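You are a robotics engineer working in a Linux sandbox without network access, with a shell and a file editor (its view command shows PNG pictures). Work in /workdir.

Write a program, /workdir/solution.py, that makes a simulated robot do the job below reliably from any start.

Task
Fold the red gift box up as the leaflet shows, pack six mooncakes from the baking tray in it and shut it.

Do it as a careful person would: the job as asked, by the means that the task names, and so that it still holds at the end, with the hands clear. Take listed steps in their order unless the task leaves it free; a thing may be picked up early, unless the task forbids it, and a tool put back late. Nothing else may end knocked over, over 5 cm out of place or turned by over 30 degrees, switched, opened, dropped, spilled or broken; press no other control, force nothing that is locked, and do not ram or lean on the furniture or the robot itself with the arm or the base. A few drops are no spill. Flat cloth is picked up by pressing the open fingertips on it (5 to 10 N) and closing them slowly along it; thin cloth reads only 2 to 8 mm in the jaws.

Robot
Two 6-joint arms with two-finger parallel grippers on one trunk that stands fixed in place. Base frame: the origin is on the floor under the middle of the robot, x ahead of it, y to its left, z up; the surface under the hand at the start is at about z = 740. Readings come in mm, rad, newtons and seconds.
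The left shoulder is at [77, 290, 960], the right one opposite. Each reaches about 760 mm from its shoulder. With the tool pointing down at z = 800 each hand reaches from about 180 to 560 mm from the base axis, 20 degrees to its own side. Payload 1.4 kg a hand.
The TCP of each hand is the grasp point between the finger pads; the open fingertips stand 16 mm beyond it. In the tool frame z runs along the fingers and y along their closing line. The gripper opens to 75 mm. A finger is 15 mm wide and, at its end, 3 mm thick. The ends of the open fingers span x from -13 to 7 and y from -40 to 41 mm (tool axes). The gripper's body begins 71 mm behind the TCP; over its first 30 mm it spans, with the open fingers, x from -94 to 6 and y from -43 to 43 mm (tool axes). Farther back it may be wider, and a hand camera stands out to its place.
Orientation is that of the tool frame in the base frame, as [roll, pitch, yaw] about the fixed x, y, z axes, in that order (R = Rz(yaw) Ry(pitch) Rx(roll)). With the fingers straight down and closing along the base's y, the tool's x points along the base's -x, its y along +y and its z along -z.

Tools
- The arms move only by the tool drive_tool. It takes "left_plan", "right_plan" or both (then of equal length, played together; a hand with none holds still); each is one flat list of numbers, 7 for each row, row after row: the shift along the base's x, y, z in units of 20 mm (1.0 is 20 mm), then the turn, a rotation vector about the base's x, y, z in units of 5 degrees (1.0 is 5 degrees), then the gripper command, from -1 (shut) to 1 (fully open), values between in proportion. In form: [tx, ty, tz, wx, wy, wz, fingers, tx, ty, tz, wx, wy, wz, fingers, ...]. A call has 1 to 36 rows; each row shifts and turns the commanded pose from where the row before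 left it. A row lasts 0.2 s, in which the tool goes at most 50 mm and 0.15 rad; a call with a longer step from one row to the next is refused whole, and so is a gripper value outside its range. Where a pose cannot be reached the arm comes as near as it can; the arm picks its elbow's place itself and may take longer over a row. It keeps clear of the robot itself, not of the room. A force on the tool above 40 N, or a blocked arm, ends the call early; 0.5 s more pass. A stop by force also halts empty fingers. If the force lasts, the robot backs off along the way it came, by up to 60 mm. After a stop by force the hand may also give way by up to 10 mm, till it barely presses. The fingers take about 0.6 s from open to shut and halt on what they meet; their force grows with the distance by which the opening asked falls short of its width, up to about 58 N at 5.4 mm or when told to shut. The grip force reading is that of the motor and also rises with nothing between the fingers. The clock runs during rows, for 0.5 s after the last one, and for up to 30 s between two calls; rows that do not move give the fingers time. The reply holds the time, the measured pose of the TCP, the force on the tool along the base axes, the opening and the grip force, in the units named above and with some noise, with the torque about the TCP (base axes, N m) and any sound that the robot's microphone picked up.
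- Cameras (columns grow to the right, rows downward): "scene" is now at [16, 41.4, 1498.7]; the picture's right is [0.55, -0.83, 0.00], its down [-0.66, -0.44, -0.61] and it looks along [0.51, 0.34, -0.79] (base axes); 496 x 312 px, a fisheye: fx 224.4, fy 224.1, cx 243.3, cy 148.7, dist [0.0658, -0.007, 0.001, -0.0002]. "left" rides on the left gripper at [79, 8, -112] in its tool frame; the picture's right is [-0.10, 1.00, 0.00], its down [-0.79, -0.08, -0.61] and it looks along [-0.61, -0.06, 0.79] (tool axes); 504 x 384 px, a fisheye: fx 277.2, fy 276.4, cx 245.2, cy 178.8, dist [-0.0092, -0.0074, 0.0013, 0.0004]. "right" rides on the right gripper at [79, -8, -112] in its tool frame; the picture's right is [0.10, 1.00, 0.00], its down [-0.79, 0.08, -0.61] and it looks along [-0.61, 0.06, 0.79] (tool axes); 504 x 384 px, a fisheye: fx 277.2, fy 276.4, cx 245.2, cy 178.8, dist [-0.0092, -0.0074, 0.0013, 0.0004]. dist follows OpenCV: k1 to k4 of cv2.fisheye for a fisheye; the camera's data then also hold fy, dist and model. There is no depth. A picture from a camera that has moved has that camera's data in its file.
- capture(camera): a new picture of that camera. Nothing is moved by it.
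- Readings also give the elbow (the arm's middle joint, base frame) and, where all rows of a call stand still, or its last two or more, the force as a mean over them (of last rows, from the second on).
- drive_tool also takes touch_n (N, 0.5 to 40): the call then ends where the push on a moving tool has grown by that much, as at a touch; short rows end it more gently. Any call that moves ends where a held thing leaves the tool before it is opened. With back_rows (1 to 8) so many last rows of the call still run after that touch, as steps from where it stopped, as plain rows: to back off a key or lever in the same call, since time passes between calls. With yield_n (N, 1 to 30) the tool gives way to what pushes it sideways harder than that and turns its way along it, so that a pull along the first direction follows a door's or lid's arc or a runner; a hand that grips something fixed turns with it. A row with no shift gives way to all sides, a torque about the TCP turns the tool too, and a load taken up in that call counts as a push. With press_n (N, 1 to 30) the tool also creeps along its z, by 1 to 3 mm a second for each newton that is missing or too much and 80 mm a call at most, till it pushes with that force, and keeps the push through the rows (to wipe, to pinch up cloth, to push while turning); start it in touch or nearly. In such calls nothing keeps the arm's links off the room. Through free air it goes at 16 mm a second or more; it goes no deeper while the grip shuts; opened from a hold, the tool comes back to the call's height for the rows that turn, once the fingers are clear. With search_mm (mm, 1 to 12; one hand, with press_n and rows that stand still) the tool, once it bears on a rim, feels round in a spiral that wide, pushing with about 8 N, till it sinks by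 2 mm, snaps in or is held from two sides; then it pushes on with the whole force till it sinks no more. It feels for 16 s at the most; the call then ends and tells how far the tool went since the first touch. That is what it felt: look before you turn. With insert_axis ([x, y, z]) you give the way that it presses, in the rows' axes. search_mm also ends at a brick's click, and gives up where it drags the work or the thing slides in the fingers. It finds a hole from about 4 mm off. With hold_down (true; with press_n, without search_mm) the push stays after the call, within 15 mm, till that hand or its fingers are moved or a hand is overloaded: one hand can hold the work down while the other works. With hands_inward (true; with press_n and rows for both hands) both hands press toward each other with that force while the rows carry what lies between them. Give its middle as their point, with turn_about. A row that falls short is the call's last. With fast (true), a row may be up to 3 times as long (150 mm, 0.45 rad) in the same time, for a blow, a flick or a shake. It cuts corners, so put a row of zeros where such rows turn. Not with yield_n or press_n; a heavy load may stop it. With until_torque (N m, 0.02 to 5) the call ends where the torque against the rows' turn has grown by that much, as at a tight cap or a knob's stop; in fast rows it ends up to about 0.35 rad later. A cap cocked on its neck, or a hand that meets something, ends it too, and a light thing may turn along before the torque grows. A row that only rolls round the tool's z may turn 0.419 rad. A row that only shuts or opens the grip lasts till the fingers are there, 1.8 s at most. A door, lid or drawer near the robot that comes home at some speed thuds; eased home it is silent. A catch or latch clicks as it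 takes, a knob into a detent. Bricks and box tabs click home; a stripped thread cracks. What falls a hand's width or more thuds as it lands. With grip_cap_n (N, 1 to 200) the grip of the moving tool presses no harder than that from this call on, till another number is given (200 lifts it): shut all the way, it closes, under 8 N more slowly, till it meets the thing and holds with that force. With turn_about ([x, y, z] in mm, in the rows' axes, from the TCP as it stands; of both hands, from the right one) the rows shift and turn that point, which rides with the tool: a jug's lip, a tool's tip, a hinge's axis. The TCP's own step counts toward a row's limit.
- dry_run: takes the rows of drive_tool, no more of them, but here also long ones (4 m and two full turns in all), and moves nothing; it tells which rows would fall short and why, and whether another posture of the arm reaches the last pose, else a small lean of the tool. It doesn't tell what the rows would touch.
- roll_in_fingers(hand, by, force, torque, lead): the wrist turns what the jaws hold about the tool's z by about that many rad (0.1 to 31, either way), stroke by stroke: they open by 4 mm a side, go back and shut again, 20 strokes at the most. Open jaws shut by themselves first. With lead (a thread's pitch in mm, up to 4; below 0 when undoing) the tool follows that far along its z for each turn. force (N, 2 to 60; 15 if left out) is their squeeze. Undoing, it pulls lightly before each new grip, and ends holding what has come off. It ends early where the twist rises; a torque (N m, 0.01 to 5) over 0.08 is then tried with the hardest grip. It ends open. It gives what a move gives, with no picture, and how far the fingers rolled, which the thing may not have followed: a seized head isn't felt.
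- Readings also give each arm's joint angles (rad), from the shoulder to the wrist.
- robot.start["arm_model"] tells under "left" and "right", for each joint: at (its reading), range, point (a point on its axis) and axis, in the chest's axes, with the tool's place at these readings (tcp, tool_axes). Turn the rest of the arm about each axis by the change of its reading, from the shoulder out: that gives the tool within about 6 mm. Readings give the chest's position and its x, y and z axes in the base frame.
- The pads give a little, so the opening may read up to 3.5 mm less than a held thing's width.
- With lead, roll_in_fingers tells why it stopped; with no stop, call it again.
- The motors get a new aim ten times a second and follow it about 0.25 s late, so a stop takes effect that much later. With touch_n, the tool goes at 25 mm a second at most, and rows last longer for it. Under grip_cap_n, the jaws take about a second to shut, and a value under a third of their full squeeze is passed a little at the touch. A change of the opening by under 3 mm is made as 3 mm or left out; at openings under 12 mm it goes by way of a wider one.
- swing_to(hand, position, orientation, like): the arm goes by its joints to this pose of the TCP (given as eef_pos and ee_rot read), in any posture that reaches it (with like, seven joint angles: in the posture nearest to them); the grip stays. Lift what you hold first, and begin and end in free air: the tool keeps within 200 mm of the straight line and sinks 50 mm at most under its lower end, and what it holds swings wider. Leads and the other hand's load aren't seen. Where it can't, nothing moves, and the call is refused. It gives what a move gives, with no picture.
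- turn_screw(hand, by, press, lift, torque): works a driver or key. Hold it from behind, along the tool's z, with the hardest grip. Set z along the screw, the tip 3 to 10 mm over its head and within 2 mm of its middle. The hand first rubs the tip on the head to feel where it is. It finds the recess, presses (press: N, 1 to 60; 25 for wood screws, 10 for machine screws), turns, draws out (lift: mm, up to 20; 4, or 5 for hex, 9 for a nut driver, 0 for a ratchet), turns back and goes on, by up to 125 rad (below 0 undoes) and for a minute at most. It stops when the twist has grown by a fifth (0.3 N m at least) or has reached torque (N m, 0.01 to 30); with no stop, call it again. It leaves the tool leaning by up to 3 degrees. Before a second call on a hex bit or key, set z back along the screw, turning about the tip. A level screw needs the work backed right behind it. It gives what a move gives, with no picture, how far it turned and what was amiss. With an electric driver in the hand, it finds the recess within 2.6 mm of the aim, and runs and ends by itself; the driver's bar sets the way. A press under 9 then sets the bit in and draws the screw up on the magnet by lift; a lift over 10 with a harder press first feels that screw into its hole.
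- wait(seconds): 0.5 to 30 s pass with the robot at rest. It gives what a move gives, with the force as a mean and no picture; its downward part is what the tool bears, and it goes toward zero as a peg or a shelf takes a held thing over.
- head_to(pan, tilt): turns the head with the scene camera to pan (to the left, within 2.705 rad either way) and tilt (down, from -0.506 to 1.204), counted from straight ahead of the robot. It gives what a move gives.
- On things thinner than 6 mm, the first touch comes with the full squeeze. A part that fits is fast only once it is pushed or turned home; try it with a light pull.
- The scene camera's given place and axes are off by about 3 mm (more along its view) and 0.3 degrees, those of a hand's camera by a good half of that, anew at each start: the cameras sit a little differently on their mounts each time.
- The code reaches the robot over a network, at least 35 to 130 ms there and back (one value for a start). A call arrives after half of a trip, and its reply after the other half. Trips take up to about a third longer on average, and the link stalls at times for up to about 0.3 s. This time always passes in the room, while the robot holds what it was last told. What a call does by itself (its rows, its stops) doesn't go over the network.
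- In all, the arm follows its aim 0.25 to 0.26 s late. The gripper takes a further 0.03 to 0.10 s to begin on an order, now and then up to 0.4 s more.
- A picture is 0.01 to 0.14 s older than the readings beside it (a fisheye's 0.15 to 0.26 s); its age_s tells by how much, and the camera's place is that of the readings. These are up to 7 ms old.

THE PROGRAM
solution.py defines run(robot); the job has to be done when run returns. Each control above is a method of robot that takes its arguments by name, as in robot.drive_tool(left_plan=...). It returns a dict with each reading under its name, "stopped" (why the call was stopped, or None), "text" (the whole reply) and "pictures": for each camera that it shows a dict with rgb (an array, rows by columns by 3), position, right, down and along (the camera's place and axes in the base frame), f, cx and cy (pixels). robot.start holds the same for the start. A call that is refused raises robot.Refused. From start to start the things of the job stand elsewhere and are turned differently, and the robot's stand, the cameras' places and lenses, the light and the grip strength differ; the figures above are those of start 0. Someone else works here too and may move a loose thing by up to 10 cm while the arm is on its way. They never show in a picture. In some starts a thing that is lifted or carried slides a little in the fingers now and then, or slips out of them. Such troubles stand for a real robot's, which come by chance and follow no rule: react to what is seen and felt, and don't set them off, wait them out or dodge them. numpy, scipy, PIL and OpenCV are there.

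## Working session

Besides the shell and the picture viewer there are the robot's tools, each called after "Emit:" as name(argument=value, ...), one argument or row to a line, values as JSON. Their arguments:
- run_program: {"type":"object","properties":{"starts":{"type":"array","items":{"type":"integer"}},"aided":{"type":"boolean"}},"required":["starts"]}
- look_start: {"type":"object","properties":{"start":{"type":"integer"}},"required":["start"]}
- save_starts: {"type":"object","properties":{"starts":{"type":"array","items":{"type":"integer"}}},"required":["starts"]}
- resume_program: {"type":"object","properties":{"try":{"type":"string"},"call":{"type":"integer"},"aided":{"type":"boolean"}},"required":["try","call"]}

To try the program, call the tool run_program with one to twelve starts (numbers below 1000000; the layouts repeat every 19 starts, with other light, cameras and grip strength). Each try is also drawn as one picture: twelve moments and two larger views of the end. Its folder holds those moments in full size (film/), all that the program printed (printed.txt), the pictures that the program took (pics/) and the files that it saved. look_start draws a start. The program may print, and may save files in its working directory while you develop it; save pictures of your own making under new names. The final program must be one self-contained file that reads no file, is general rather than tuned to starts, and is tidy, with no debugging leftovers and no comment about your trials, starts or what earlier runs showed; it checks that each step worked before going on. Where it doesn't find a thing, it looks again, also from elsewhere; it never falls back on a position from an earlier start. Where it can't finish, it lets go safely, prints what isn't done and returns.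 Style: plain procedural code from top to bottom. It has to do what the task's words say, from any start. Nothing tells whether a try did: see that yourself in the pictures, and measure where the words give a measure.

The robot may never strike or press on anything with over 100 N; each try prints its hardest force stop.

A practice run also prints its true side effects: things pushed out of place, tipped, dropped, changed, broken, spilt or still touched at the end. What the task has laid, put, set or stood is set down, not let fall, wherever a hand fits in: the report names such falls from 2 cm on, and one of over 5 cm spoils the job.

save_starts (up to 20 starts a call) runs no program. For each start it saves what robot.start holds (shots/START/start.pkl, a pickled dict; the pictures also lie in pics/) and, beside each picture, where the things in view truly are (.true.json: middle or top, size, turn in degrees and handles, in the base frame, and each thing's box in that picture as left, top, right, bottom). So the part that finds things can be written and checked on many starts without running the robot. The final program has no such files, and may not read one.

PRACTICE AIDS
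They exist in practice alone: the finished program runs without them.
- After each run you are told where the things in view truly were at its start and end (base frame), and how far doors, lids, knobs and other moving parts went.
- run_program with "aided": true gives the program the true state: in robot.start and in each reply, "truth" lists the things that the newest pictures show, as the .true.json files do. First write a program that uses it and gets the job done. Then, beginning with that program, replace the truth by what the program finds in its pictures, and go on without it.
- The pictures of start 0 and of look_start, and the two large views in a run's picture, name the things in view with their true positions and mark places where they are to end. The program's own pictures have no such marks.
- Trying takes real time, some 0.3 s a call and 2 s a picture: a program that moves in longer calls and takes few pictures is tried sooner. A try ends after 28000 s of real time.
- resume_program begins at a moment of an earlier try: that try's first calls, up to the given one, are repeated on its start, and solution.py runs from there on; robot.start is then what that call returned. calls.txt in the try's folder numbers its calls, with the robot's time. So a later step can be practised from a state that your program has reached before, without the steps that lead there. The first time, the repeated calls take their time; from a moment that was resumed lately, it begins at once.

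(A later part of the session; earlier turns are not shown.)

```bash
cd /workdir/src; cat p7_steps.py
```

```text
# ---------------------------------------------------------------- making a stroke

def go_to_rest(hand):
    if np.linalg.norm(difference(tool_pose(hand), RESTS[hand])) > 25:
        travel(hand, RESTS[hand], 75)


def retreat(hand):
    """Let go, draw the fingers back and take the hand to its rest."""
    tool = tool_pose(hand)
    if hand in S.holding or S.now[hand + "_grip_force"] > 2 and S.now[hand + "_finger_gap"] > 1.5:
        set_opening(hand, min(S.now[hand + "_finger_gap"] + 12, 75))
    if room_from_things(arm_now(hand)[0], {}, ())[0] < 30:
        go(hand, step_to(tool, speed=60), step_to(shifted(tool, 15 * Z - 55 * tool[:3, 2]), speed=70))
    go_to_rest(hand)


GAZE = (0.35, 1.1)


def gaze(pan, tilt):
    if S.gaze != (pan, tilt):
        act("head_to", pan=pan, tilt=tilt)
        S.gaze = pan, tilt


def find_box():
    """With the hands at rest, see where the box is and how it stands; if need be, with the head turned."""
    for pan, tilt in (GAZE, (0.7, 1.0), (0.0, 1.0), GAZE):
        gaze(pan, tilt)
        if look("scene") > 0.7:
            return gaze(*GAZE)
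    raise Failed("the box is not to be seen")


def glance(hand):
    """Look with a hand's camera and, if that leaves doubt, with the head's.  Returns the hand's picture."""
    agreement, view = look(hand), S.view
    if agreement < 0.8:
        look("scene")
    return view


def inspect(hand, target, away, unlike=None):
    """Look at a point with a hand's camera, from a pose that suits the arm and differs from an earlier one."""
    tools = np.tile(np.eye(4), (len(ROTATIONS), 1, 1))
    tools[:, :3, :3], tools[:, :3, 3] = ROTATIONS, target - ROTATIONS @ (-0.45 * away, 0, away)
    index, own, tight, _, q = fitting(hand, step_to(tools, 75), ())
    if not len(index):
        return None
    pick = index[np.argmin(own + 4 * tight + np.abs(q[:, 5]) / 10 + (0 if unlike is None else np.abs(TURNS[unlike, index] - 55) / 3))]
    travel(hand, tools[pick], 75)
    glance(hand)
    return pick


def loose_cakes(view):
    """The cakes in a picture that are not in their slots."""
    box = inverse(box_pose())
    return [foot for foot in find_cakes(view) if all(np.linalg.norm(carry(box, foot)[:2] - spot) > 25 for spot in S.packed)]


def note_loose_cakes(cakes):
    note_cakes({f"cake {i}": foot for i, foot in enumerate(cakes[:CAKES - len(S.packed)])})
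    if len(S.cakes) == CAKES and not any(map(in_box, cakes)):
        note_tray(cakes[:CAKES])


def views_from_elsewhere():
    for pan, tilt in ((-0.1, 1.0), (0.5, 0.8)):
        gaze(pan, tilt)
        yield take_picture("scene")
    for hand in HANDS:
        yield take_picture(hand)
    for hand in HANDS:
        inspect(hand, box_pose()[:3, 3], 150)
        go_to_rest(hand)
        yield S.view


def find_loose_cakes():
    """Find the cakes that are yet to be packed in the last picture; look from elsewhere while some are missing."""
    cakes, views = loose_cakes(S.view), views_from_elsewhere()
    while len(cakes) + len(S.packed) < CAKES and (view := next(views, None)):
        cakes += [foot for foot in loose_cakes(view) if all(np.linalg.norm(foot - known) > 35 for known in cakes)]
    gaze(*GAZE)
    if not cakes and len(S.packed) < CAKES:
        raise Failed("no mooncake is to be seen")
    note_loose_cakes(cakes)


def confirm():
    """Look closely at panels that have moved and were not seen since."""
    for hand in HANDS:
        if S.unseen:
            log('UNSEEN', S.unseen)  #D
            index = list(PANELS).index(min(S.unseen))
            inspect(hand, (placed_panels(S.mean[BOX], S.mean[BENDS])[index] @ PANEL_BLOCKS[index][0])[:3, 3], 110)
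            go_to_rest(hand)
    S.unseen = {}


def check_unchanged(shape, leeway=12):
    """Break off if the box's pose and creases are no longer those that a stroke was planned for."""
    change = S.mean[:len(SHAPE)] - shape
    if np.linalg.norm(change[[0, 1, 5]] * (1, 1, 2)) > 12:
        raise Interrupted("the box has moved")
    unsure = DOUBLE_WALL if bends()["front"] > 78 else ("top",)
    if any(abs(by) > leeway for name, by in zip(CREASES, change[BENDS]) if name in S.worked and name not in unsure):
        raise Interrupted("a panel has moved")


def approach(hand, stroke, looking=True, leeway=12):
    """Take a hand to the start of a stroke and look from there.  Returns the stroke's path as it is after the look."""
    shape = shape_with({})
    travel(hand, stroke()[0].tool, stroke()[0].gap)
    S.view = glance(hand) if looking else S.view
    check_unchanged(shape, leeway)
    if not allowed(hand, stroke()):
        raise Interrupted("the arm cannot follow")
    return stroke()


def must_follow(hand, path):
    if not follow(hand, path):
        raise Interrupted("a stroke was cut short")


def back_out(hand, path):
    """Take a hand back along the path by which it came."""
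    go(hand, *[step_to(point.tool, point.gap, speed=80) for point in path[-2::-1]])


def shaken(changes, touched):
    """After a stroke, grow less sure of the box's place and of the creases, most of those that bore the stroke."""
    bearing = [PANELS[name].parent for name in CREASES if name in changes]
    for name, angle in bends().items():
        doubt(name, 6 if name in bearing else 3 if name in touched or abs(angle) > 5 else 0)
    box_may_have_moved(4)
    to_be_seen(changes)


def work_on(creases):
    """Note the creases that a stroke bends, and those that bear it.  Only these are expected to be found changed."""
    S.worked = {name for crease in CREASES if crease in creases for name in (crease, PANELS[crease].parent)}


def carry_out(hand, stroke, hold, touched):
    """Make a stroke while the other hand holds the box, if it takes that; take the hands away and see what came of it."""
    before, held, changes = bends(), {}, {}
    work_on(stroke()[-1].angles)
    try:
        if hold:
            holding = approach(other(hand), hold)
            held = holding[-1].angles
            must_follow(other(hand), holding)
            expect(held, 2)
            box_may_have_moved(3)
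        path = approach(hand, stroke, "back" not in held)
        changes = {name: value for name, value in path[-1].angles.items() if name not in held}
        S.guesses = [changes]
        must_follow(hand, path)
        expect(changes, 8)
        S.guesses = [{name: before[name] for name in changes if name in CREASES}]
    finally:
        expect({name: before[name] for name in held}, 4)
        shaken(changes, touched)
    if hold:
        back_out(other(hand), holding)
    close_up = take_picture(hand)
    go_to_rest(hand)
    go_to_rest(other(hand))
    find_box()
    cakes = loose_cakes(S.view)
    if len(cakes) + len(S.packed) >= CAKES:
        note_loose_cakes(cakes)
    recognise(close_up)
    confirm()


def no_way():
    raise Interrupted("no pose of the hands fits")


def planned(cost, make=no_way):
    """A plan: what it costs, and the function that carries it out."""
    return SimpleNamespace(cost=cost, make=make if np.isfinite(cost) else no_way)


def plan(choices, touched, hold_choices=None):
    """The cost of the best way to make a stroke, and a function that makes it."""
    cost, hand, stroke, hold = choose(choices, ("table", *touched), hold_choices)
    return planned(cost, partial(carry_out, hand, stroke, hold, touched))


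# ---------------------------------------------------------------- folding

def plan_side_lift(name):
    """Hold a side down and tilt the blank up about its crease: by the right rim, or by the left wall once that stands."""
    s = SIDES[name]
    if name == "left":
        choices = [(abs(u) / 20 + (pitch / 14) ** 2, partial(lift_path, u, turn(X, 11) @ turn(Y, pitch) @ pointing(-Z, flip * Y)))
                   for u in (0, -45, 45) for pitch in range(-40, 41, 10) for flip in (1, -1)]
    else:
        choices = [(cost + 44 - top, partial(tilt_path, "right side", wall, spot, rot, top, True))
                   for top in (44, 38) for cost, wall, spot, rot in wall_grips(["left side"], range(-36, 37, 12))]
    return plan(choices, list(PANELS), holds(18, (0, 126 * s), (0, -2 * s), [(u, 126 * s) for u in (0, -35, 35)]))


def plan_side_sweep(name):
    """A side that lies low is first raised with little overlap.  Its ears end up bent a little outward."""
    s, crease = SIDES[name], name + " side"
    pushes = [((np.clip(1.05 * bends()[crease] - 2, 5, 14), 14), 65, 29, 4, 0)] * int(bends()[crease] < 25) + [((15, 15), 158, 88, 8, 14)]
    ears = {ear: -18 for ear in with_children(crease)[1:] if abs(bends()[ear]) < 20}
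    choices = [(cost + abs(u) / 20, stroke) for u in (0, -45, 45)
               for cost, stroke in steered(partial(sweep_path, crease, (u, s * 151.2), -s * Y, pushes, False, ears), ("table", *with_children(crease)))]
    return plan(choices, with_children(crease), holds(20, (0, -66 * s), (0, 2 * s)))


def plan_ear(name, end):
    s, crease = SIDES[name], f"{name} {end} ear"
    e, top, seconds = (-1, 144, 3) if end == "front" else (1, 152, 2)
    stroke = partial(sweep_path, crease, (e * 123, s * 143), -s * Y, [((34, 28), top, 0.57 * top, 10, seconds)], True, {})
    return plan(steered(stroke, ("table", "floor", crease, end)), ["floor", crease, end], holds(14, (0, -66 * s)) + [(cost + 6, hold) for cost, hold in clamps(8)])


def plan_tilt(crease, tops):
    walls = [wall for wall in standing_walls() if wall != "front" and not S.packed]
    return plan([(cost / 2 + (tops[0] - top) / 2, partial(tilt_path, crease, wall, spot, rot, top))
                 for top in tops for cost, wall, spot, rot in wall_grips(walls, range(-56, 57, 7))], [*walls, "floor"])


def astride_front(path, places):
    """Ways to take a path with the fingers on both sides of the front wall, best at the first of these places."""
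    return [(abs(v - places[0]) / 30 + (pitch / 14) ** 2 + ((lean - 2) / 3) ** 2, partial(path, v, turn(Y, -lean) @ turn(X, pitch) @ pointing(-Z, flip * X)))
            for v in places for pitch in range(-36, 37, 12) for lean in (4, 0, -4) for flip in (1, -1)]


FRONT_TOUCHED = [*with_children("front"), "left front ear", "right front ear", "floor"]


def plan_front_roll():
    return plan(astride_front(lock_path, (0, -28, 28)), FRONT_TOUCHED, clamps(12))


def plan_front_press():
    """Press on the locked wall over one tab, and the next time over the other."""
    return plan(astride_front(press_path, np.array([55, 40, 20]) * (-1) ** S.setbacks), FRONT_TOUCHED)


def plan_wing_start(name):
    s, wing = SIDES[name], name + " wing"
    return plan([((105 - top) / 4 + ((pitch - 10) / 25) ** 2 + abs(u - 225) / 15,
                  partial(twist_path, wing, wing, (u, s * 111), turn(Z, s * pitch) @ pointing(-s * Y, flip * Z), np.linspace(45, top, 4), 1, 75))
                 for top in (105, 90, 75) for u in (210, 228) for pitch in range(-10, 51, 10) for flip in (1, -1)], with_children("back"))


def plan_wing_sweep(name):
    s, wing = SIDES[name], name + " wing"
    flat = {name: 0 for name in ("back", "lid") if name == "back" or bends()[name] > 6}
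    stroke = partial(sweep_path, wing, (200, s * 138.6), -s * Y, [((14, 14), 165, 98, 8, 5)], False, flat)
    spots = [(u, v * s) for u in (145, 185, 225) for v in (-60, -10, 40, 75)]
    return plan(steered(stroke, ("table", wing, "lid")), [wing, "lid"], holds(18, (200, -10 * s), (0, 2 * s), spots, **flat))


def plan_back():
    course = np.linspace(bends()["back"], 90, 7)
    choices = [(6 * slip + (pitch / 20) ** 2 + (225 - u) / 15,
                partial(twist_path, "back", name + " wing", (u, s * 114), turn(Z, s * pitch) @ pointing(-s * Y, flip * Z), course, 3, 44, slip))
               for name, s in SIDES.items() for u in (205, 225) for pitch in range(-30, 31, 10) for flip in (1, -1) for slip in (0.25, 0.45, 0.65)]
    return plan(choices, with_children("back"), holds(15, (0, 0)) + clamps(8))


def plan_flap():
    grips = [(pitch, v) for pitch in range(-100, 101, 10) for v in ((-68, -30, 30, 68) if abs(pitch) < 40 else (68 * np.sign(pitch),))]
    return plan([((100 - top) / 3 + start / 15,
                  partial(twist_path, "flap", "flap", (288, v), turn(Z, pitch) @ pointing(-X, flip * Z), np.linspace(start, top, 5), 0, 60 + start / 3))
                 for top in (100, 90, 80) for start in (0, 25, 45) for pitch, v in grips for flip in (1, -1)], ["back", "lid", "flap"])


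# ---------------------------------------------------------------- moving the box to where the arms can work

def way_cramped(target):
    return max(cramped(on_the_way(target, share)) for share in (0.35, 0.7, 1))


def remoteness(place, target):
    return np.linalg.norm(np.subtract(place, target) * (1, 1, 3))


def plan_shift(target):
    """Pinch a standing wall and slide the box to the target, or a good part of the way."""
    grips = [(wall, (u, s * 122), -s * Y) for name, s in SIDES.items() for wall in {name + " side"} & set(standing_walls()) for u in (0, -40, 40)]
    grips += [("front", (u, v), X) for v in (0, -60, 60) for u in (-98, -110) if "front" in standing_walls()]
    return plan([((pitch / 18) ** 2 + 60 * (1 - share) + (spot[0] == -110) * 3,
                  partial(shift_path, wall, spot, turn(Z, pitch) @ pointing(inward, flip * Z), tuple(on_the_way(target, share).values())))
                 for wall, spot, inward in grips for pitch in range(-45, 46, 15) for flip in (1, -1) for share in (1, 0.5)],
                [*with_children("front"), "left side", "right side"])


def plan_slide(target):
    """Drag or shove the flat blank nearer to the target."""
    here, choices = box_place(), []
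    far = remoteness(here, target)
    for share in (1, 0.5):
        way = np.r_[target[:2] - here[:2], 0] * share * min(1, 120 / far)
        cost = 50 * remoteness(here + way, target) / far + way_cramped(here + way)
        choices += [(cost + (lean / 16) ** 2, partial(drag_path, turn(Z, spin) @ turn(Y, -lean) @ DOWN, way))
                    for spin in range(0, 360, 20) for lean in range(-24, 37, 12)]
        angle = np.clip(target[2] - here[2], -25, 25) * share
        for u, v in ((-155, 97.7), (-95, 149.2), (215, 138.6), (290, 86.5)) if abs(angle) > 3 else ():
            s = np.sign(angle * (BLANK_MIDDLE[0] - u))
            rim, inward = np.array([u, s * v, 0]), -s * Y
            cost = 50 * remoteness(shoved_place(rim, inward, angle), target) / far + way_cramped(shoved_place(rim, inward, angle))
            choices += [(cost + (pitch / 16) ** 2 + (lean / 16) ** 2,
                         partial(shove_path, rim, inward, turn(X, s * lean) @ turn(inward, pitch) @ pointing(-Z, flip * inward), angle))
                        for pitch in range(-40, 41, 10) for lean in (0, 12, -12, 24, -24) for flip in (1, -1)]
    return plan(choices, list(PANELS))


def cost_if(changes, planner):
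    """What a step would cost with these changes to the box."""
    mean = S.mean
    S.mean = np.r_[shape_with(changes), mean[len(SHAPE):]]
    cost, S.mean = planner().cost, mean
    return cost


def plan_ahead(*steps):
    """The cost of the worst of several steps, each given as the changes made till then and its planner."""
    worst = 0
    for changes, planner in steps:
        worst = max(worst, cost_if(changes, planner)) if np.isfinite(worst) else worst
    return SimpleNamespace(cost=worst, make=lambda: None)


def better_place(planner, places, cost_here):
    """Near one of the places that suit a step, where the box has room and the step costs least; None to stay."""
    near = np.mgrid[-60:61:20, -60:61:20, -20:21:10].reshape(3, -1).T
    spots = np.vstack([place + near for place in places])
    odds = np.concatenate([3 * rank + np.linalg.norm(near * (1, 1, 3), axis=1) / 8 for rank in range(len(places))])
    odds += [remoteness(spot, box_place()) / 40 + cramped(at_place(spot)) + way_cramped(spot) for spot in spots]
    best, found = (cost_here - SHIFT_COST, None), 0
    for _ in range(16):
        pick = odds.argmin()
        if odds[pick] >= best[0] or found == 3:
            break
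        cost = cost_if(at_place(spots[pick]), planner)
        found += np.isfinite(cost)
        log('   place', spots[pick], round(odds[pick]), np.round(cost))  #D
        best = min(best, (cost + odds[pick], spots[pick]), key=lambda b: b[0])
        odds += 12 * np.exp(-(np.linalg.norm((spots - spots[pick]) * (1, 1, 3), axis=1) / 35) ** 2)
        odds[pick] = np.inf
    return best[1]


SHIFT_COST = 25


def make_room_for(planner, places):
    """Plan a step, after moving the box if the arms work much better elsewhere."""
    step, target = planner(), None
    for _ in range(8):
        if target is None or remoteness(target, box_place()) < 15:
            target = better_place(planner, places, step.cost)
        if target is None:
            break
        shift = plan_shift(target) if standing_walls() else plan_slide(target)
        log('MOVE', box_place(), target, step.cost, shift.cost)  #D
        if not np.isfinite(shift.cost):
            break
        shift.make()
        S.guesses = []
        step = planner()
        if step.cost < SHIFT_COST + 15:
            break
    return step


def clear_hands():
    """Take both hands away, the upper one first."""
    for hand in 2 * sorted(HANDS, key=lambda hand: -tool_pose(hand)[2, 3]):
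        with suppress(Interrupted):
            retreat(hand)


def attempt(what, planner, places):
    """Make one try at a step, and tell whether it ran to its end.  If not, take the hands away and look afresh."""
    log('=====', what)  #D
    S.guesses = []
    try:
        make_room_for(planner, places).make()
        return True
    except Interrupted as trouble:
        print(f"Broken off while {what}: {trouble}.")
        log('TROUBLE', trouble)  #D
        clear_hands()
        box_may_have_moved(6)
        find_box()
        with suppress(Interrupted):
            find_loose_cakes()
            confirm()
        return False
```

```bash
cd /workdir/src; cat p8_top.py dev.py; cat ../tmp/dream.py; cat ../tmp/lay.py
```

```text
# ---------------------------------------------------------------- packing

def plan_cake(name, slot):
    choices, touched = [], ("table", name, "tray", "floor")
    for lean in range(-32, 49, 8):
        rots = np.array([turn(Z, yaw) @ turn(Y, -lean) @ DOWN for yaw in range(0, 360, 10)])
        for hand in HANDS:
            ends = [fitting(hand, over_cake(rots, foot, gap), touched) for foot, gap in ((S.cakes[name], 66), (carry(box_pose(), (*slot, CARD)), 55))]
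            firsts, seconds = (index[np.argsort(tight + np.abs(q[:, 4] - 45) / 20)[:3]] for index, _, tight, _, q in ends)
            choices += [((lean / 16) ** 2, partial(cake_path, name, slot, rots[a], rots[b])) for a in firsts for b in seconds]
    cost, hand, stroke, _ = choose(choices, touched)
    return planned(cost, partial(pack_cake, hand, stroke, name, slot))


def plan_packing(cakes=None, budget=None):
    """The first step of a way to fill the slots in their order, with the farthest cakes first.  A cake that no hand
    can carry to a slot in one go is set down in the box's middle on its way."""
    known, packed, budget = S.cakes, S.packed, budget or [40]
    cakes, box = known if cakes is None else cakes, box_pose()
    spots = {name: carry(inverse(box), foot)[:2] for name, foot in cakes.items()}
    astray = [name for name in cakes if in_box(cakes[name])]

    def free(slot, name):
        return all(np.linalg.norm(np.subtract(slot, spot)) > 50 for spot in packed + [spots[each] for each in spots if each != name])
    moves = [(name, slot) for slot in SLOTS for name in astray or sorted(cakes, key=lambda name: -np.linalg.norm(spots[name])) if free(slot, name)]
    moves = [move for move in moves if astray or move[1] == moves[0][1]]
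    moves += [(name, WAYSIDE) for name, _ in moves if not astray and free(WAYSIDE, name)]
    best = planned(np.inf if cakes else 0)
    for name, slot in moves:
        if best.cost < 100 or budget[0] <= 0:
            break
        budget[0] -= 1
        note_cakes(cakes)
        step = plan_cake(name, slot)
        if np.isfinite(step.cost):
            left = {each: carry(box, (*slot, CARD)) if each == name else foot for each, foot in cakes.items() if each != name or slot == WAYSIDE}
            S.packed = packed + [slot] * (slot != WAYSIDE)
            step.cost = max(step.cost + 5 * (slot == WAYSIDE), min(plan_packing(left, budget).cost, 100 * len(left)))
            S.packed, best = packed, min(best, step, key=lambda each: each.cost)
    note_cakes(known)
    return best


def put_back(hand, path):
    """Carry a cake back along its way and set it down where it was taken."""
    reached = min(range(2, len(path) - 2), key=lambda i: np.linalg.norm(difference(path[i].tool, tool_pose(hand))))
    go(hand, *[step_to(point.tool, speed=70) for point in path[reached:1:-1]])
    open_gently(hand, 62)


def check_packed(view):
    """A cake that is seen to lie off its slot no longer counts as packed."""
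    for foot in find_cakes(view):
        spot = carry(inverse(box_pose()), foot)[:2]
        if in_box(foot): log('   in box', spot)  #D
        S.packed = [slot for slot in S.packed if not 9 < np.linalg.norm(spot - slot) < 30]


def pack_cake(hand, stroke, name, slot):
    """Look for the cake from above it, take it, look at the box from above that, and set the cake down."""
    work_on(())
    approach(hand, stroke)
    seen = min(loose_cakes(S.view), key=lambda foot: np.linalg.norm(foot - S.cakes[name]), default=np.inf)
    if np.linalg.norm(seen - S.cakes[name]) > 12:
        raise Interrupted("the cake has moved")
    S.cakes[name], shape = seen, shape_with({})
    path = stroke()
    try:
        must_follow(hand, path[:-5])
        box_may_have_moved(2)
        glance(hand)
        check_unchanged(shape)
        must_follow(hand, stroke()[-5:])
    except Interrupted:
        if holds_cake(hand):
            put_back(hand, path)
        raise
    S.packed += [slot] * (slot != WAYSIDE)
    box_may_have_moved(2)
    check_packed(glance(hand))
    go_to_rest(hand)
    find_box()
    find_loose_cakes()


# ---------------------------------------------------------------- shutting

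LID = ("back", "lid", "flap")
LID_TOUCHED = ("table", "flap", "lid", "top", "inner", "front")


def plan_shutting():
    """One hand swings the lid up, and then props the back wall, while the other tucks the flap in."""
    start = [bends()[name] for name in LID]
    tucks = [(((lean - 28) / 6) ** 2 + (pitch / 20) ** 2, partial(tuck_path, 0, turn(Y, -lean) @ turn(X, pitch) @ pointing(-Z, flip * X), start))
             for lean in (16, 22, 28) for pitch in range(-40, 41, 10) for flip in (1, -1)]
    ends = {partial(lambda tuck: tuck()[5:], tuck): (cost, tuck) for cost, tuck in tucks if any(review(h, tuck(), LID_TOUCHED) for h in HANDS)}
    cost, hand, end, prop = choose([(cost, end) for end, (cost, _) in ends.items()], LID_TOUCHED, props(0, start[2]))
    waiting = hand and review(hand, ends[end][1]()[:3], LID_TOUCHED)
    if not waiting:
        return planned(np.inf)
    best = (np.inf, None)
    for more, swing in steered(partial(swing_path, 60 * S.arm[other(hand)].side, start), LID_TOUCHED):
        work, last = (review(other(hand), part, LID_TOUCHED) for part in (swing(), swing()[-4:]))
        if work:
            best = min(best, (more + work.penalty + crowding(last.spheres, [s[-1:] for s in waiting.spheres]), swing), key=lambda b: b[0])
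    return planned((cost + best[0]) / 2, partial(shut_lid, hand, best[1], ends[end][1], prop))


def shut_lid(hand, swing, tuck, prop):
    helper = other(hand)
    work_on(("lid", "flap"))
    path = approach(helper, swing)[:-2]
    states = [[bends()[name] for name in LID], (50, 20, 60), (50, 35, 75), (70, 45, 75)]
    S.guesses = [dict(zip(LID, state)) for state in states]
    must_follow(helper, path)
    expect(path[-1].angles, 5)
    box_may_have_moved(3)
    path = approach(hand, tuck, leeway=25)[:3]
    must_follow(hand, path)
    go(helper, step_to(shifted(S.goal[helper].tool, 50 * Z)))
    expect(path[-1].angles, 5)
    go_to_rest(helper)
    must_follow(hand, tuck()[3:6])
    expect(tuck()[5].angles, 5)
    box_may_have_moved(3)
    propping = approach(helper, prop, leeway=25)
    must_follow(helper, propping)
    must_follow(hand, tuck()[6:])
    expect(tuck()[-1].angles, 5)
    back_out(helper, propping)
    go_to_rest(hand)
    go_to_rest(helper)
    shaken({"lid": 90}, LID_TOUCHED)
    find_box()
    confirm()


def plan_pat():
    return plan([(abs(v) / 20 + (lean / 14) ** 2, partial(pat_path, v, turn(turn(Z, way)[0], lean) @ turn(Z, spin) @ DOWN))
                 for v in (0, -30, 30) for lean in (0, 14, 28) for way in range(0, 360, 60) for spin in range(0, 360, 45)], LID_TOUCHED)


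# ---------------------------------------------------------------- the job

# Places of the box (x, y, yaw) at which the arms are at ease with each part of the job.
FOR_SIDES = [(390, 150, 10), (390, 190, 35)]
FOR_EARS = {"back": [(370, 130, 5), (380, 180, 35)], "front": [(400, 130, 5), (405, 180, 35)]}
FOR_FRONT = [(405, 170, 35), (450, 130, 10)]
FOR_WINGS = {"left": [(345, 120, 0), (360, 190, 20)], "right": [(345, 120, 0), (300, 200, 0), (290, 270, 0)]}
FOR_BACK = [(375, 160, 30), (360, 120, 0)]
FOR_LID = [(385, 150, 38)]
MOST_TRIES = 6


def survey():
    """Find the blank, the leaflet and the cakes, and learn how the hands' readings are off."""
    move({hand: [step_to(RESTS[hand], 75, speed=200)] for hand in HANDS})
    gaze(*GAZE)
    expect(search_box(take_picture("scene")), 12)
    find_box()
    views = [S.view]
    find_loose_cakes()
    look("left")
    foot = find_leaflet(views + [S.view])
    if foot is None:
        gaze(0.9, 0.9)
        foot = find_leaflet(views + [S.view, take_picture("scene")])
        gaze(*GAZE)
    if foot is not None:
        note_leaflet(foot)
    note_table()
    for hand in HANDS:
        first = inspect(hand, box_pose()[:3, 3], 110)
        inspect(hand, box_pose()[:3, 3], 75, first)
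        go_to_rest(hand)
    find_box()


def job_step(what, planner, places, measure=lambda: 0, wanted=1, least=0, patience=2):
    """A step is done when its measure has the wanted value.  Once it had that, or after so many tries, the least will do."""
    return SimpleNamespace(what=what, planner=planner, places=places, measure=measure, wanted=wanted, least=least, patience=patience)


def angle_of(*creases):
    return lambda: sum(bends()[name] for name in creases)


def lid_off_table():
    """The back wall's angle, which matters while a finger has yet to get under a wing."""
    return bends()["back"] if min(bends()[name + " wing"] for name in SIDES) < 20 else np.inf


def job_steps():
    """The steps of the job in their order."""
    left_side = partial(plan_ahead, ({}, partial(plan_side_lift, "left")), ({"left side": 12}, partial(plan_side_sweep, "left")))
    steps = [job_step("making room for the left side", left_side, FOR_SIDES, patience=1)]
    for name in SIDES:
        steps += [job_step(f"starting the {name} side", partial(plan_side_lift, name), FOR_SIDES, angle_of(name + " side"), 7, 5),
                  job_step(f"folding the {name} side up", partial(plan_side_sweep, name), FOR_SIDES, angle_of(name + " side"), 82, 62)]
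    steps += [job_step(f"folding the {name} {end} ear in", partial(plan_ear, name, end), FOR_EARS[end], angle_of(f"{name} {end} ear"), 68, 55, 3)
              for end in ("back", "front") for name in SIDES]
    steps += [job_step("starting the front wall", partial(plan_tilt, "front", (68, 60)), FOR_FRONT, angle_of("front"), 16, 12),
              job_step("rolling the front wall over the ears", plan_front_roll, FOR_FRONT, angle_of("front"), 78, 78),
              job_step("pressing the tabs home", plan_front_press, FOR_FRONT, lambda: S.clicks, 2, 0, 5),
              job_step("starting the back wall", partial(plan_tilt, "back", (66, 58, 50, 42)), FOR_BACK, lid_off_table, 5, 3, 3)]
    for name in SIDES:
        steps += [job_step(f"starting the {name} wing", partial(plan_wing_start, name), FOR_WINGS[name], angle_of(name + " wing"), 25, 20),
                  job_step(f"folding the {name} wing", partial(plan_wing_sweep, name), FOR_WINGS[name], angle_of(name + " wing"), 90, 75, 3)]
    steps += [job_step("raising the back wall", plan_back, FOR_BACK, angle_of("back"), 26, 20, 3),
              job_step("folding the flap", plan_flap, FOR_LID, angle_of("flap"), 35, 26, 3),
              job_step("making room for the cakes", partial(plan_ahead, ({}, plan_shutting), ({}, plan_packing)), FOR_LID, patience=1)]
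    steps += [job_step(f"packing mooncake {count}", plan_packing, FOR_LID, lambda: len(S.packed), count, count) for count in range(1, CAKES + 1)]
    return steps + [job_step("shutting the lid", plan_shutting, FOR_LID, lambda: min(bends()["back"], bends()["lid"]), 70, 70),
                    job_step("pressing the lid down", plan_pat, FOR_LID, angle_of("back", "lid"), np.inf, 168, 1)]


def first_undone(steps):
    """The first step that is not done as the box now is."""
    for step in steps:
        content = step.what in S.finished or S.tries[step.what] >= step.patience
        if step.measure() < (step.least if content else step.wanted):
            return step
        if step.what not in S.finished: S.finished.add(step.what); checkpoint(step.what)  #D
        S.finished.add(step.what)
    return None


def work_through(steps):
    """Do the steps, going back to an earlier one whenever its work has come undone."""
    while step := first_undone(steps):
        S.setbacks = int(np.ceil(S.tries[step.what]))
        if S.tries[step.what] >= MOST_TRIES:
            raise Failed(f"{step.what} did not work")
        if step.what == STOP_AT: return  #D
        S.clicks *= int(bends()["front"] > 70)
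        S.tries[step.what] += 1 if attempt(step.what, step.planner, step.places) else 0.6


def run(robot):
    begin(robot)
    steps = job_steps()
    try:
        survey()
        work_through(steps)
        print("The box is folded, packed with six mooncakes and shut.")
    except (Failed, Interrupted) as trouble:
        clear_hands()
        print(f"Stopped: {trouble}.  Not done:", ", ".join(step.what for step in steps[steps.index(first_undone(steps) or steps[-1]):]))

# ---------------------------------------------------------------- development only
import pickle, os, time, traceback
np.set_printoptions(precision=1, suppress=True, linewidth=220)
LOG = open('log.txt', 'w')
TRUE_NAMES = {'front wall': 'front', 'wall top': 'top', 'inner wall': 'inner', 'back wall': 'back', 'lid': 'lid', 'left lid wing': 'left wing', 'right lid wing': 'right wing'}
def log(*a):
    print(*a, file=LOG, flush=True)
def truth(reply=None):
    out = {}
    for t in (reply or S.last).get('truth', []):
        n = t['name']
        if n == 'red gift box': out['box'] = (*t['centre'], t['yaw'] + 90, t['tilt'])
        elif n.startswith('red gift box ') and 'now' in t:
            n = n[13:]; n = TRUE_NAMES.get(n, n)
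            out[n if n in CREASES else 'flap'] = t['now']
    return out
def short(n): return ''.join(w[0] for w in n.split()) if ' ' in n else n
def tstr(t=None):
    t = t or truth()
    return ' '.join(f"{short(k)}={np.round(v).astype(int)}" for k, v in t.items() if k == 'box' or abs(v - (S.seen.get(k, 0))) >= 1.5 or (S.goal['left'] and k in S.goal['left'].angles) or (S.goal['right'] and k in S.goal['right'].angles))
S.calls = 0; S.seen = {}; S.stepwise = 0; S.marks = 0; S.last = {}
def notes(a): return [l[:120] for l in a['text'].split('\n') if not l.startswith(('stops so far', 'time', 'left_', 'right_', 'chest', 'head pan', 'left joints', 'right joints')) and l.strip()]
def trace(kind, a, b):
    if kind == 'drive':
        B = inverse(box_pose())
        for h in b:
            tip = carry(B @ tool_pose(h), TIP * Z); g = S.goal[h]
            e = tip - carry(B @ g.tool, TIP * Z) if g else 0
            log(f"#{S.calls} t={a['time']:.0f} {h[0]} tip", tip, 'e', e, [round(v) for k, v in g.angles.items() if k in CREASES] if g else '', 'F', B[:3, :3] @ a[h + '_contact_force'], 'gap', a[h + '_finger_gap'], a[h + '_grip_force'], a['stopped'] or '', '|', tstr(), notes(a) or '')
    elif kind == 'picture':
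        b.call = S.calls; b.truth = truth(a); b.cakes = [t['centre'] for t in a.get('truth', []) if t['name'] == 'mooncake']
        pickle.dump(({k: v for k, v in vars(b).items() if k not in ('smooth', 'red', 'warm', 'rgb', 'hidden')}, np.packbits(b.hidden), S.mean, S.cov.astype(np.float32), cv2.imencode('.png', b.rgb)[1]), open(f'w{S.calls:03d}_{b.name}.pkl', 'wb'))
    elif kind == 'seen':
        fit, view = a, b; t = view.truth
        im = cv2.resize(view.rgb[:, :, ::-1], None, fx=2, fy=2, interpolation=cv2.INTER_CUBIC)
        cs, _ = cv2.findContours(view.hidden.astype(np.uint8), cv2.RETR_LIST, cv2.CHAIN_APPROX_NONE)
        cv2.drawContours(im, [c * 2 for c in cs], -1, (200, 100, 0), 1)
        if fit is not None:
            for p, ok in zip(fit.pixels, fit.agree): cv2.circle(im, tuple(np.round(2 * p + .5).astype(int)), 1, (0, 255, 0) if ok else (255, 0, 255), -1)
            off = ' '.join(f'{short(k)}={v:.0f}/{t[k]:.0f}' for k, v in bends().items() if k in t and abs(v - t[k]) > 4)
            log(f"#{view.call} look {view.name} n={len(fit.agree)} ok={fit.agree.mean():.2f} chi={fit.surprise:.0f} mis={misfit(view, S.mean):.0f} box", box_place(), 'err', box_place() - np.array(t['box'])[[0, 1, 3]] if 'box' in t else '', 'OFF ' + off if off else '', '|', tstr(t).partition(']')[2] if t else '')
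            if view.name == 'scene': S.seen.update(t)
        cv2.putText(im, f'#{view.call}', (5, 25), 0, .8, (0, 255, 255), 2)
        cv2.imwrite(f'v{view.call:03d}_{view.name}.jpg', im)
def checkpoint(what):
    S.marks += 1
    pickle.dump({k: v for k, v in vars(S).items() if k not in ('robot', 'view', 'blocks', 'goal')}, open(f'state_{S.calls}.pkl', 'wb'))
    log('DONE', what, 'call', S.calls, 't', round(S.now['time']), '|', ' '.join(f'{short(k)}={v:.0f}' for k, v in S.seen.items() if k != 'box' and abs(v) > 2))
def load_state(robot, path):
    S.unseen, S.finished, S.tries, S.guesses, S.holding, S.worked = {}, set(), Counter(), [], set(), set(CREASES); vars(S).update(pickle.load(open(path, 'rb'))); S.robot = robot; S.blocks = {}; S.goal = {h: None for h in HANDS}
def show(best):
    c,h,st,ho=best
    if h is None: return 'NONE'
    d=lambda r: f"z{np.round(r[:,2],1)}x{np.round(r[:,0],1)}"
    rot=box_pose()[:3,:3].T@st()[2].tool[:3,:3]
    rim=[tuple(map(int,a)) for a in st.args if isinstance(a,tuple) and len(a)==2 and not isinstance(a[0],str)]
    return f"{c:4.0f} {st.func.__name__[:-5]} {h[0]} {rim[0] if rim else ''} {d(rot)}" + (f" hold {ho.args[:1+(ho.func is clamp_path)]} {d(ho.args[1+(ho.func is clamp_path)])}" if ho else '')
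_carry_out = carry_out
def carry_out(hand, stroke, hold, touched):
    log('PLAN', show((0, hand, stroke, hold))); _carry_out(hand, stroke, hold, touched)
def peek(cam='scene'):
    ask('capture', camera=cam); log('peek', tstr())
def run(robot):
    global STOP_AT
    try:
        import json
        if robot.start['time'] > 0:
            path, STOP_AT, stepwise, done = min(json.load(open('/workdir/tmp/resume.json')).items(), key=lambda e: abs(float(e[0]) - robot.start['time']))[1]
            load_state(robot, path); S.stepwise = stepwise
            for step in job_steps()[:done]: S.finished.add(step.what)
            S.tries = Counter(); [doubt(n, 0) for n in CREASES]
        else:
            begin(robot); survey()
        work_through(job_steps())
        log('FINISHED')
    except Exception: log(traceback.format_exc()[-700:]); log('FAILED'); clear_hands()
STOP_AT = None
exec(open('/workdir/tmp/lay.py').read())
import time
OUT=[]
VERB=os.environ.get('V')
def log(*a):
    if a[0]=='=====': OUT.append('\n  '+''.join(w[0] for w in a[1].split() if w not in('the','a')) if VERB else ' '+''.join(w[0] for w in a[1].split() if w not in('the','a')))
    elif a[0]=='MOVE': OUT.append(f'[>{tuple(map(int,a[2]))}]')
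    elif a[0]=='TROUBLE': OUT.append('!!'); raise Failed('x')
    elif VERB and a[0]=='   place': OUT.append(f' {tuple(map(int,a[1]))}:{a[2]}+{a[3]}')
def carry_out(hand,stroke,hold,touched):
    ch=dict(stroke()[-1].angles); kind=stroke.func.__name__
    if hold: [ch.pop(k,0) for k in hold()[-1].angles]
    if kind=='tilt_path' and 'back' in ch: ch['back']=8
    if kind=='twist_path' and 'back' in ch: ch['back']=33
    if kind=='press_path': S.clicks+=1
    if kind in('drag_path','shove_path','shift_path'): OUT.append(kind[:3]+hand[0]+(str(tuple(int(v) for v in ch.values()))+f'c{cramped(ch):.0f}'))
    S.mean=S.mean.copy(); expect(ch,1)
def pack_cake(hand,stroke,name,slot):
    OUT.append(f'{hand[0]}{np.degrees(np.arccos(-stroke()[0].tool[2,2])):.0f}'); S.packed += [slot] * (slot != WAYSIDE); note_cakes({**{each: foot for each, foot in S.cakes.items() if each != name}, **({name: carry(box_pose(), (*slot, CARD))} if slot == WAYSIDE else {})})
def shut_lid(*a): expect({'back':88,'lid':80},1)
def find_box(*a): pass
def find_loose_cakes(*a): pass
def checkpoint(*a): pass
_mr=make_room_for
def make_room_for(p,pl):
    s=_mr(p,pl); OUT.append(f':{s.cost:.0f}'); return s
S.view=None
for i in map(int,sys.argv[1:]):
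    S.packed=[]; S.setbacks=0; S.clicks=0; S.finished=set(); S.tries=Counter(); layout(i); note_table(); OUT.clear(); t=time.time()
    try: work_through(job_steps())
    except Failed: pass
    print(i,tuple(map(int,LAY[i][0])),''.join(OUT),f'{time.time()-t:.0f}s',flush=True)
exec(open('/workdir/tmp/off.py').read())
LEAF={0:(650,540,-95),1:(302,765,-37),2:(722,519,-75),3:(738,530,-73),4:(682,552,-89),5:(758,437,-91),6:(718,546,-95),7:(239,637,-49),8:(226,639,-45),9:(246,591,-46),10:(313,652,-61),11:(857,424,-71),12:(363,770,-25),13:(282,681,-57),14:(759,443,-81),15:(366,664,-29),16:(303,655,-51),17:(419,703,-40),18:(730,468,-85)}
LAY={}
for i in range(19):
    tr=[t for c in ('scene','left','right') for t in json.load(open(f'/workdir/shots/{i}/pics/000_{c}.true.json'))['things']]
    b=[t for t in tr if t['name']=='red gift box'][0]
    cakes=[np.array([*c,743.5]) for c in {tuple(t['centre'][:2]) for t in tr if t['name']=='mooncake'}]
    LAY[i]=((*b['centre'][:2],b['yaw']+90),cakes)
def layout(i):
    S.things={}; S.cakes={}; note_cakes({f"cake {k}": f for k, f in enumerate(LAY[i][1])}); note_tray(LAY[i][1]); note_leaflet(pose(turn(Z,LEAF[i][2]),(*LEAF[i][:2],740))); setbox(*LAY[i][0])
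st1=dict(side=86); st2=dict(side=87,ear=90); st3=dict(side=90,ear=90,front=90,top=82,inner=98)
def cost(job):
    c,touched,h=job; return round(min(choose(c,('table',*touched),h)[0],999))
DIAG=[1,7,8,9,10,12,13,15,16,17]
```

```bash
cd /workdir/src; cat p3_move.py p2_belief.py
```

```text
# ---------------------------------------------------------------- moving

LAG = np.array([0.22, 0.72, 0.55, 0.6, 0.58, 0.45])      # degrees that friction holds each joint back
GIVE = np.array([0.72, 0.72, 0.72, 5.7, 5.7, 5.7])      # degrees that each joint yields per N m


def step_to(tool, gap=None, push=(0, 0, 0), speed=110, angles=None, then=None, cost=0, guessed=False, held=0):
    """A waypoint: true tool pose, opening, force to press with there (N), speed on the way (mm/s), the creases that
    have changed by then, a function of the hand to call on arrival, how ill the pose suits its purpose, and whether
    the force is only a guess at what it takes to get there."""
    return SimpleNamespace(tool=tool, gap=gap, push=np.array(push, float), speed=speed, angles=angles or {}, then=then,
                           cost=cost, guessed=guessed, width=max(gap or 0, held))


def joints_to_reach(hand, tool):
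    """The joint readings at which the tool truly has this pose."""
    arm, hidden = S.arm[hand], S.mean[ARMS[hand]]
    q = joints_for(arm, tool)
    for _ in range(2):
        read = chain(arm, q)[0]
        q = joints_for(arm, nudged(tool, difference(read, true_tool(arm, q, read, S.sense[hand], hidden))))
    return q


def aim_for(hand, q, sense, push):
    """The pose to command so that the soft arm comes to rest at q, pressing with this force."""
    arm = S.arm[hand]
    tool, points, axes = chain(arm, q)
    torque = np.cross(axes, carry(tool, TIP * Z) - points) @ push / 1000
    return within_range(arm, q + LAG * sense + (1 + FLEX) * GIVE * torque)


def within_range(arm, q):
    return chain(arm, np.clip(q, np.maximum(arm.range[:, 0] + 1.2, (-180, -180, 17, -180, -180, -180)), arm.range[:, 1] - 1.2))[0]


def rows_through(hand, waypoints, counts):
    """Commanded poses and openings, one for each row, along the waypoints."""
    last = S.goal[hand] or step_to(tool_pose(hand))
    q, sense, gap, rows = read_joints(hand), S.sense[hand].copy(), S.gap[hand], []
    for point, count in zip(waypoints, counts):
        step, gap_end = difference(point.tool, last.tool), gap if point.gap is None else point.gap
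        for t in np.arange(1, count + 1) / count:
            before, q = q, joints_to_reach(hand, nudged(last.tool, t * step))
            sense = np.clip(sense + (q - before) / 0.15, -1, 1)
            rows.append((aim_for(hand, q, sense, last.push + t * (point.push - last.push)), gap + t * (gap_end - gap)))
        last, gap = point, gap_end
    return rows


def play(rows, **options):
    """Play rows of commanded poses and openings, given for one hand or both.  Returns how many were played in full."""
    steps = {}
    for hand, sequence in rows.items():
        poses = [S.aim[hand]] + [aim for aim, _ in sequence]
        steps[hand] = [difference(b, a) for a, b in zip(poses, poses[1:])]
    plans, sources = {hand: [] for hand in rows}, []
    for i in range(len(steps[hand])):
        pieces = int(max(max(np.linalg.norm(s[i][:3]) / 48, np.linalg.norm(s[i][3:]) / 8.3) for s in steps.values())) + 1
        sources += [i] * pieces
        for hand in rows:
            opening = np.clip(rows[hand][i][1] / 37.5 - 1, -1, 1)
            plans[hand] += [[*(steps[hand][i][:3] / 20 / pieces), *(steps[hand][i][3:] / 5 / pieces), opening]] * pieces
    for first in range(0, len(sources), 36):
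        act("drive_tool", **{h + "_plan": np.ravel(p[first:first + 36]).tolist() for h, p in plans.items()}, **options)
        if S.now["stopped"] or "out of reach" in S.now["text"]:
            for hand in HANDS if S.now["stopped"] else rows:
                S.aim[hand] = read_pose(hand)
                S.gap[hand] = S.gap[hand] if hand in S.holding or S.now[hand + "_grip_force"] > 2 else S.now[hand + "_finger_gap"]
            trace("drive", S.now, rows)  #D
            row = re.search(r"row (\d+)", S.now["stopped"] or "")
            return sources[min(first + (int(row[1]) - 1 if row else 0), len(sources) - 1)]
    for hand, sequence in rows.items():
        S.aim[hand], S.gap[hand] = sequence[-1]
    trace("drive", S.now, rows)  #D
    return len(steps[hand])


def send(rows, **options):
    """Play rows, and tell whether they ran to their end.  Card that slips off fingers which were not meant to hold it
    ends a call, too; then both hands take up their work again."""
    idle = {hand: (S.aim[hand], S.gap[hand]) for hand in HANDS}
    for _ in range(4):
        count, played = len(next(iter(rows.values()))), play(rows, **options)
        stop = S.now["stopped"] or ""
        if played == count:
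            return True
        if "left the tool" not in stop or any(f"({hand} hand)" in stop for hand in S.holding):
            break
        rows, options = {hand: rows.get(hand, [idle[hand]] * count)[played:] for hand in HANDS}, {}
    S.goal = {hand: None if stop or hand in rows else goal for hand, goal in S.goal.items()}
    return False


def move(paths, **options):
    """Take one hand or both through their waypoints, in step with each other."""
    counts = []
    for i in range(len(next(iter(paths.values())))):
        need = 1
        for hand, path in paths.items():
            last = path[i - 1] if i else S.goal[hand] or step_to(tool_pose(hand))
            step = difference(path[i].tool, last.tool)
            gap = next((p.gap for p in path[:i][::-1] if p.gap is not None), S.gap[hand])
            squeeze = 0 if path[i].gap is None else abs(path[i].gap - gap)
            far = max(np.linalg.norm(step[:3]), 3.2 * np.linalg.norm(step[3:]), squeeze, 2 * np.linalg.norm(path[i].push - last.push))
            need = max(need, int(np.ceil(far / (0.2 * path[i].speed))))
        counts.append(need)
    rows = {hand: rows_through(hand, path, counts) for hand, path in paths.items()}
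    for hand, path in paths.items():
        S.goal[hand] = path[-1]
    return send(rows, **options)


def allowed(hand, path):
    """Ask the robot whether it would play a path, with the other arm where it is."""
    aims = [S.aim[hand]] + [aim for aim, _ in rows_through(hand, path, [1] * len(path))][:36]
    rows = [[*(difference(b, a) / (20, 20, 20, 5, 5, 5)), -1] for a, b in zip(aims, aims[1:])]
    text = ask("dry_run", **{hand + "_plan": np.ravel(rows).tolist()})["text"]
    if "fall short" in text: log('DRY', text[:200])  #D
    return "fall short" not in text


def go(hand, *waypoints, **options):
    return move({hand: list(waypoints)}, **options)


def tip_error(hand, point):
    return carry(tool_pose(hand), TIP * Z) - carry(point.tool, TIP * Z)


def got_there(hand):
    """Whether the hand has reached its waypoint, rather than landed on something."""
    return bool(np.linalg.norm(tip_error(hand, S.goal[hand])) < 11)


def settle(hand):
    """In free air: creep joint by joint until the tool is where it was sent."""
    arm, goal = S.arm[hand], S.goal[hand]
    for _ in range(4):
        if np.linalg.norm(tip_error(hand, goal) * (1, 1, 0.4)) < 1.5:
            return
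        q = read_joints(hand)
        aimed = joints_for(arm, S.aim[hand])
        error = joints_to_reach(hand, goal.tool) - q
        lead = aimed - q
        against = np.maximum(0.55 * LAG - lead * np.sign(error), 0)
        ahead = aimed + np.where(np.abs(error) > 0.06, error + against * np.sign(error), 0)
        send({hand: [(within_range(arm, ahead), S.gap[hand])] * 2})

# ---------------------------------------------------------------- what the program knows

# One Gaussian belief holds the box's pose, its creases, the seat of the head's camera and what
# each arm's readings hide.  Every picture refines it.
BOX, BENDS, HEAD = slice(0, 6), slice(6, 20), slice(20, 26)
ARMS = {"left": slice(26, 68), "right": slice(68, 110)}
SHAPE = ["x", "y", "z", "roll", "pitch", "yaw", *CREASES]
S = SimpleNamespace()
FLEX = 0.09


def begin(robot):
    S.robot, S.now = robot, robot.start
    S.arm = {h: arm_from(h, robot.start["arm_model"][h], np.array(robot.start["chest position"])) for h in HANDS}
    S.aim = {h: read_pose(h) for h in HANDS}
    S.gap = {h: S.now[h + "_finger_gap"] for h in HANDS}
    S.sense = {h: np.zeros(6) for h in HANDS}
    S.goal = {h: None for h in HANDS}
    S.blocks, S.things, S.cakes, S.packed, S.clicks, S.setbacks = {}, {}, {}, [], 0, 0
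    S.unseen, S.finished, S.tries, S.guesses, S.gaze = {}, set(), Counter(), [], None
    S.holding, S.worked = set(), set()
    S.mean = np.r_[350, 150, TABLE, np.zeros(23), ARM_USUAL, ARM_USUAL]
    S.cov = np.diag(np.r_[100, 100, 0.05, 0.01, 0.01, 45, [0.3] * 14, 2.5, 2.5, 4, 0.3, 0.3, 0.3, ARM_SPREAD, ARM_SPREAD] ** 2)


def read_pose(hand):
    return pose(Rotation.from_euler("xyz", S.now[hand + "_ee_rot"]).as_matrix(), S.now[hand + "_eef_pos"])


def read_joints(hand):
    return joints_for(S.arm[hand], read_pose(hand))


def tool_pose(hand):
    """The true pose of the tool.  Under load the links flex by a share of what the joints give."""
    arm, q = S.arm[hand], read_joints(hand)
    strain = joints_for(arm, S.aim[hand]) - q
    strain -= np.clip(strain, -1, 1)
    flexed = nudged(read_pose(hand), difference(chain(arm, q - FLEX * strain)[0], chain(arm, q)[0]))
    return true_tool(arm, q, flexed, S.sense[hand], S.mean[ARMS[hand]])


def box_pose(values=None):
    x, y, z, roll, pitch, yaw = S.mean[BOX] if values is None else values
    return pose(turn(Z, yaw) @ from_rotvec([roll, pitch, 0]), (x, y, z))


def bends():
    return dict(zip(CREASES, S.mean[BENDS]))


def box_place():
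    """The box's x, y and yaw."""
    return S.mean[[0, 1, 5]]


def expect(changes, spread):
    """Replace some entries of the belief by fresh guesses."""
    for name, value in changes.items():
        index = SHAPE.index(name)
        S.cov[index, :] = S.cov[:, index] = 0
        S.mean[index], S.cov[index, index] = value, (spread / 2 if name == "yaw" else spread) ** 2


def shape_with(changes):
    """The box's pose and creases as believed, but for these changes."""
    return np.array([changes.get(name, value) for name, value in zip(SHAPE, S.mean)])


DOUBLE_WALL = {"top": 90, "inner": 89, "left front ear": 90, "right front ear": 90}


def locked(name):
    """Whether a crease is held fast inside the double wall."""
    return S.clicks >= 2 and name in DOUBLE_WALL


def doubt(name, by):
    """Grow less sure of one entry of the belief, up to a limit."""
    index = SHAPE.index(name)
    if locked(name):
        expect({name: DOUBLE_WALL[name]}, 1)
    else:
        S.cov[index, index] += np.clip(64 - S.cov[index, index], 0, by ** 2)


def box_may_have_moved(by):
    for name, spread in (("x", by), ("y", by), ("yaw", by / 2.5)):
        doubt(name, spread)


def ask(control, **options):
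    """Call one of the robot's controls, and listen for the clicks of the box's tabs."""
    try:
        reply = getattr(S.robot, control)(**options)
    except S.robot.Refused as refusal:
        raise Interrupted(f"the robot refuses: {refusal}")
    S.clicks += str(reply.get("heard")).count("click")
    S.calls += 1; S.last = reply if 'truth' in reply else S.last  #D
    if reply.get("heard"): log('HEARD', S.calls, reply["heard"])  #D
    return reply


def act(control, **options):
    """Make the robot move or wait, and note its readings.  The remainder of an arm's error fades as the arm moves."""
    before = {h: read_joints(h) for h in HANDS}
    S.now = ask(control, **options)
    for h in HANDS:
        moved = read_joints(h) - before[h]
        S.sense[h] = np.clip(S.sense[h] + moved / 0.3, -1, 1)
        keep = np.exp(-np.linalg.norm(moved) / 40)
        rest = np.arange(110)[ARMS[h]][REST]
        S.mean[rest] *= keep
        S.cov[rest, :] *= keep
        S.cov[:, rest] *= keep
        S.cov[rest, rest] += (1 - keep ** 2) * ARM_SPREAD[REST] ** 2


def learn(error, spread):
    """Update the belief by one measurement: error() tells how far the belief is off it."""
    mean, now = S.mean, error()
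    slope = np.zeros(len(mean))
    for i, step in enumerate(0.05 * np.eye(len(mean))):
        S.mean = mean + step
        slope[i] = (error() - now) / 0.05
    gain = S.cov @ slope / (slope @ S.cov @ slope + spread ** 2)
    S.mean, S.cov = mean - gain * now, S.cov - np.outer(gain, slope @ S.cov)


def fingertips(hand):
    """The true corners of both fingers' ends."""
    half = S.now[hand + "_finger_gap"] / 2
    return carry(tool_pose(hand), [(x, s * y, TIP) for x in (-6, 6) for s in (1, -1) for y in (half, half + 2)])


def tip_in_box(hand):
    """Where the middle between the fingers' ends is, in the box frame."""
    return carry(inverse(box_pose()) @ tool_pose(hand), TIP * Z)


def rests_on(hand, level):
    """Learn from a hand whose lowest fingertip bears on something this high above the table."""
    learn(lambda: fingertips(hand)[:, 2].min() - TABLE - level, 0.8)
```

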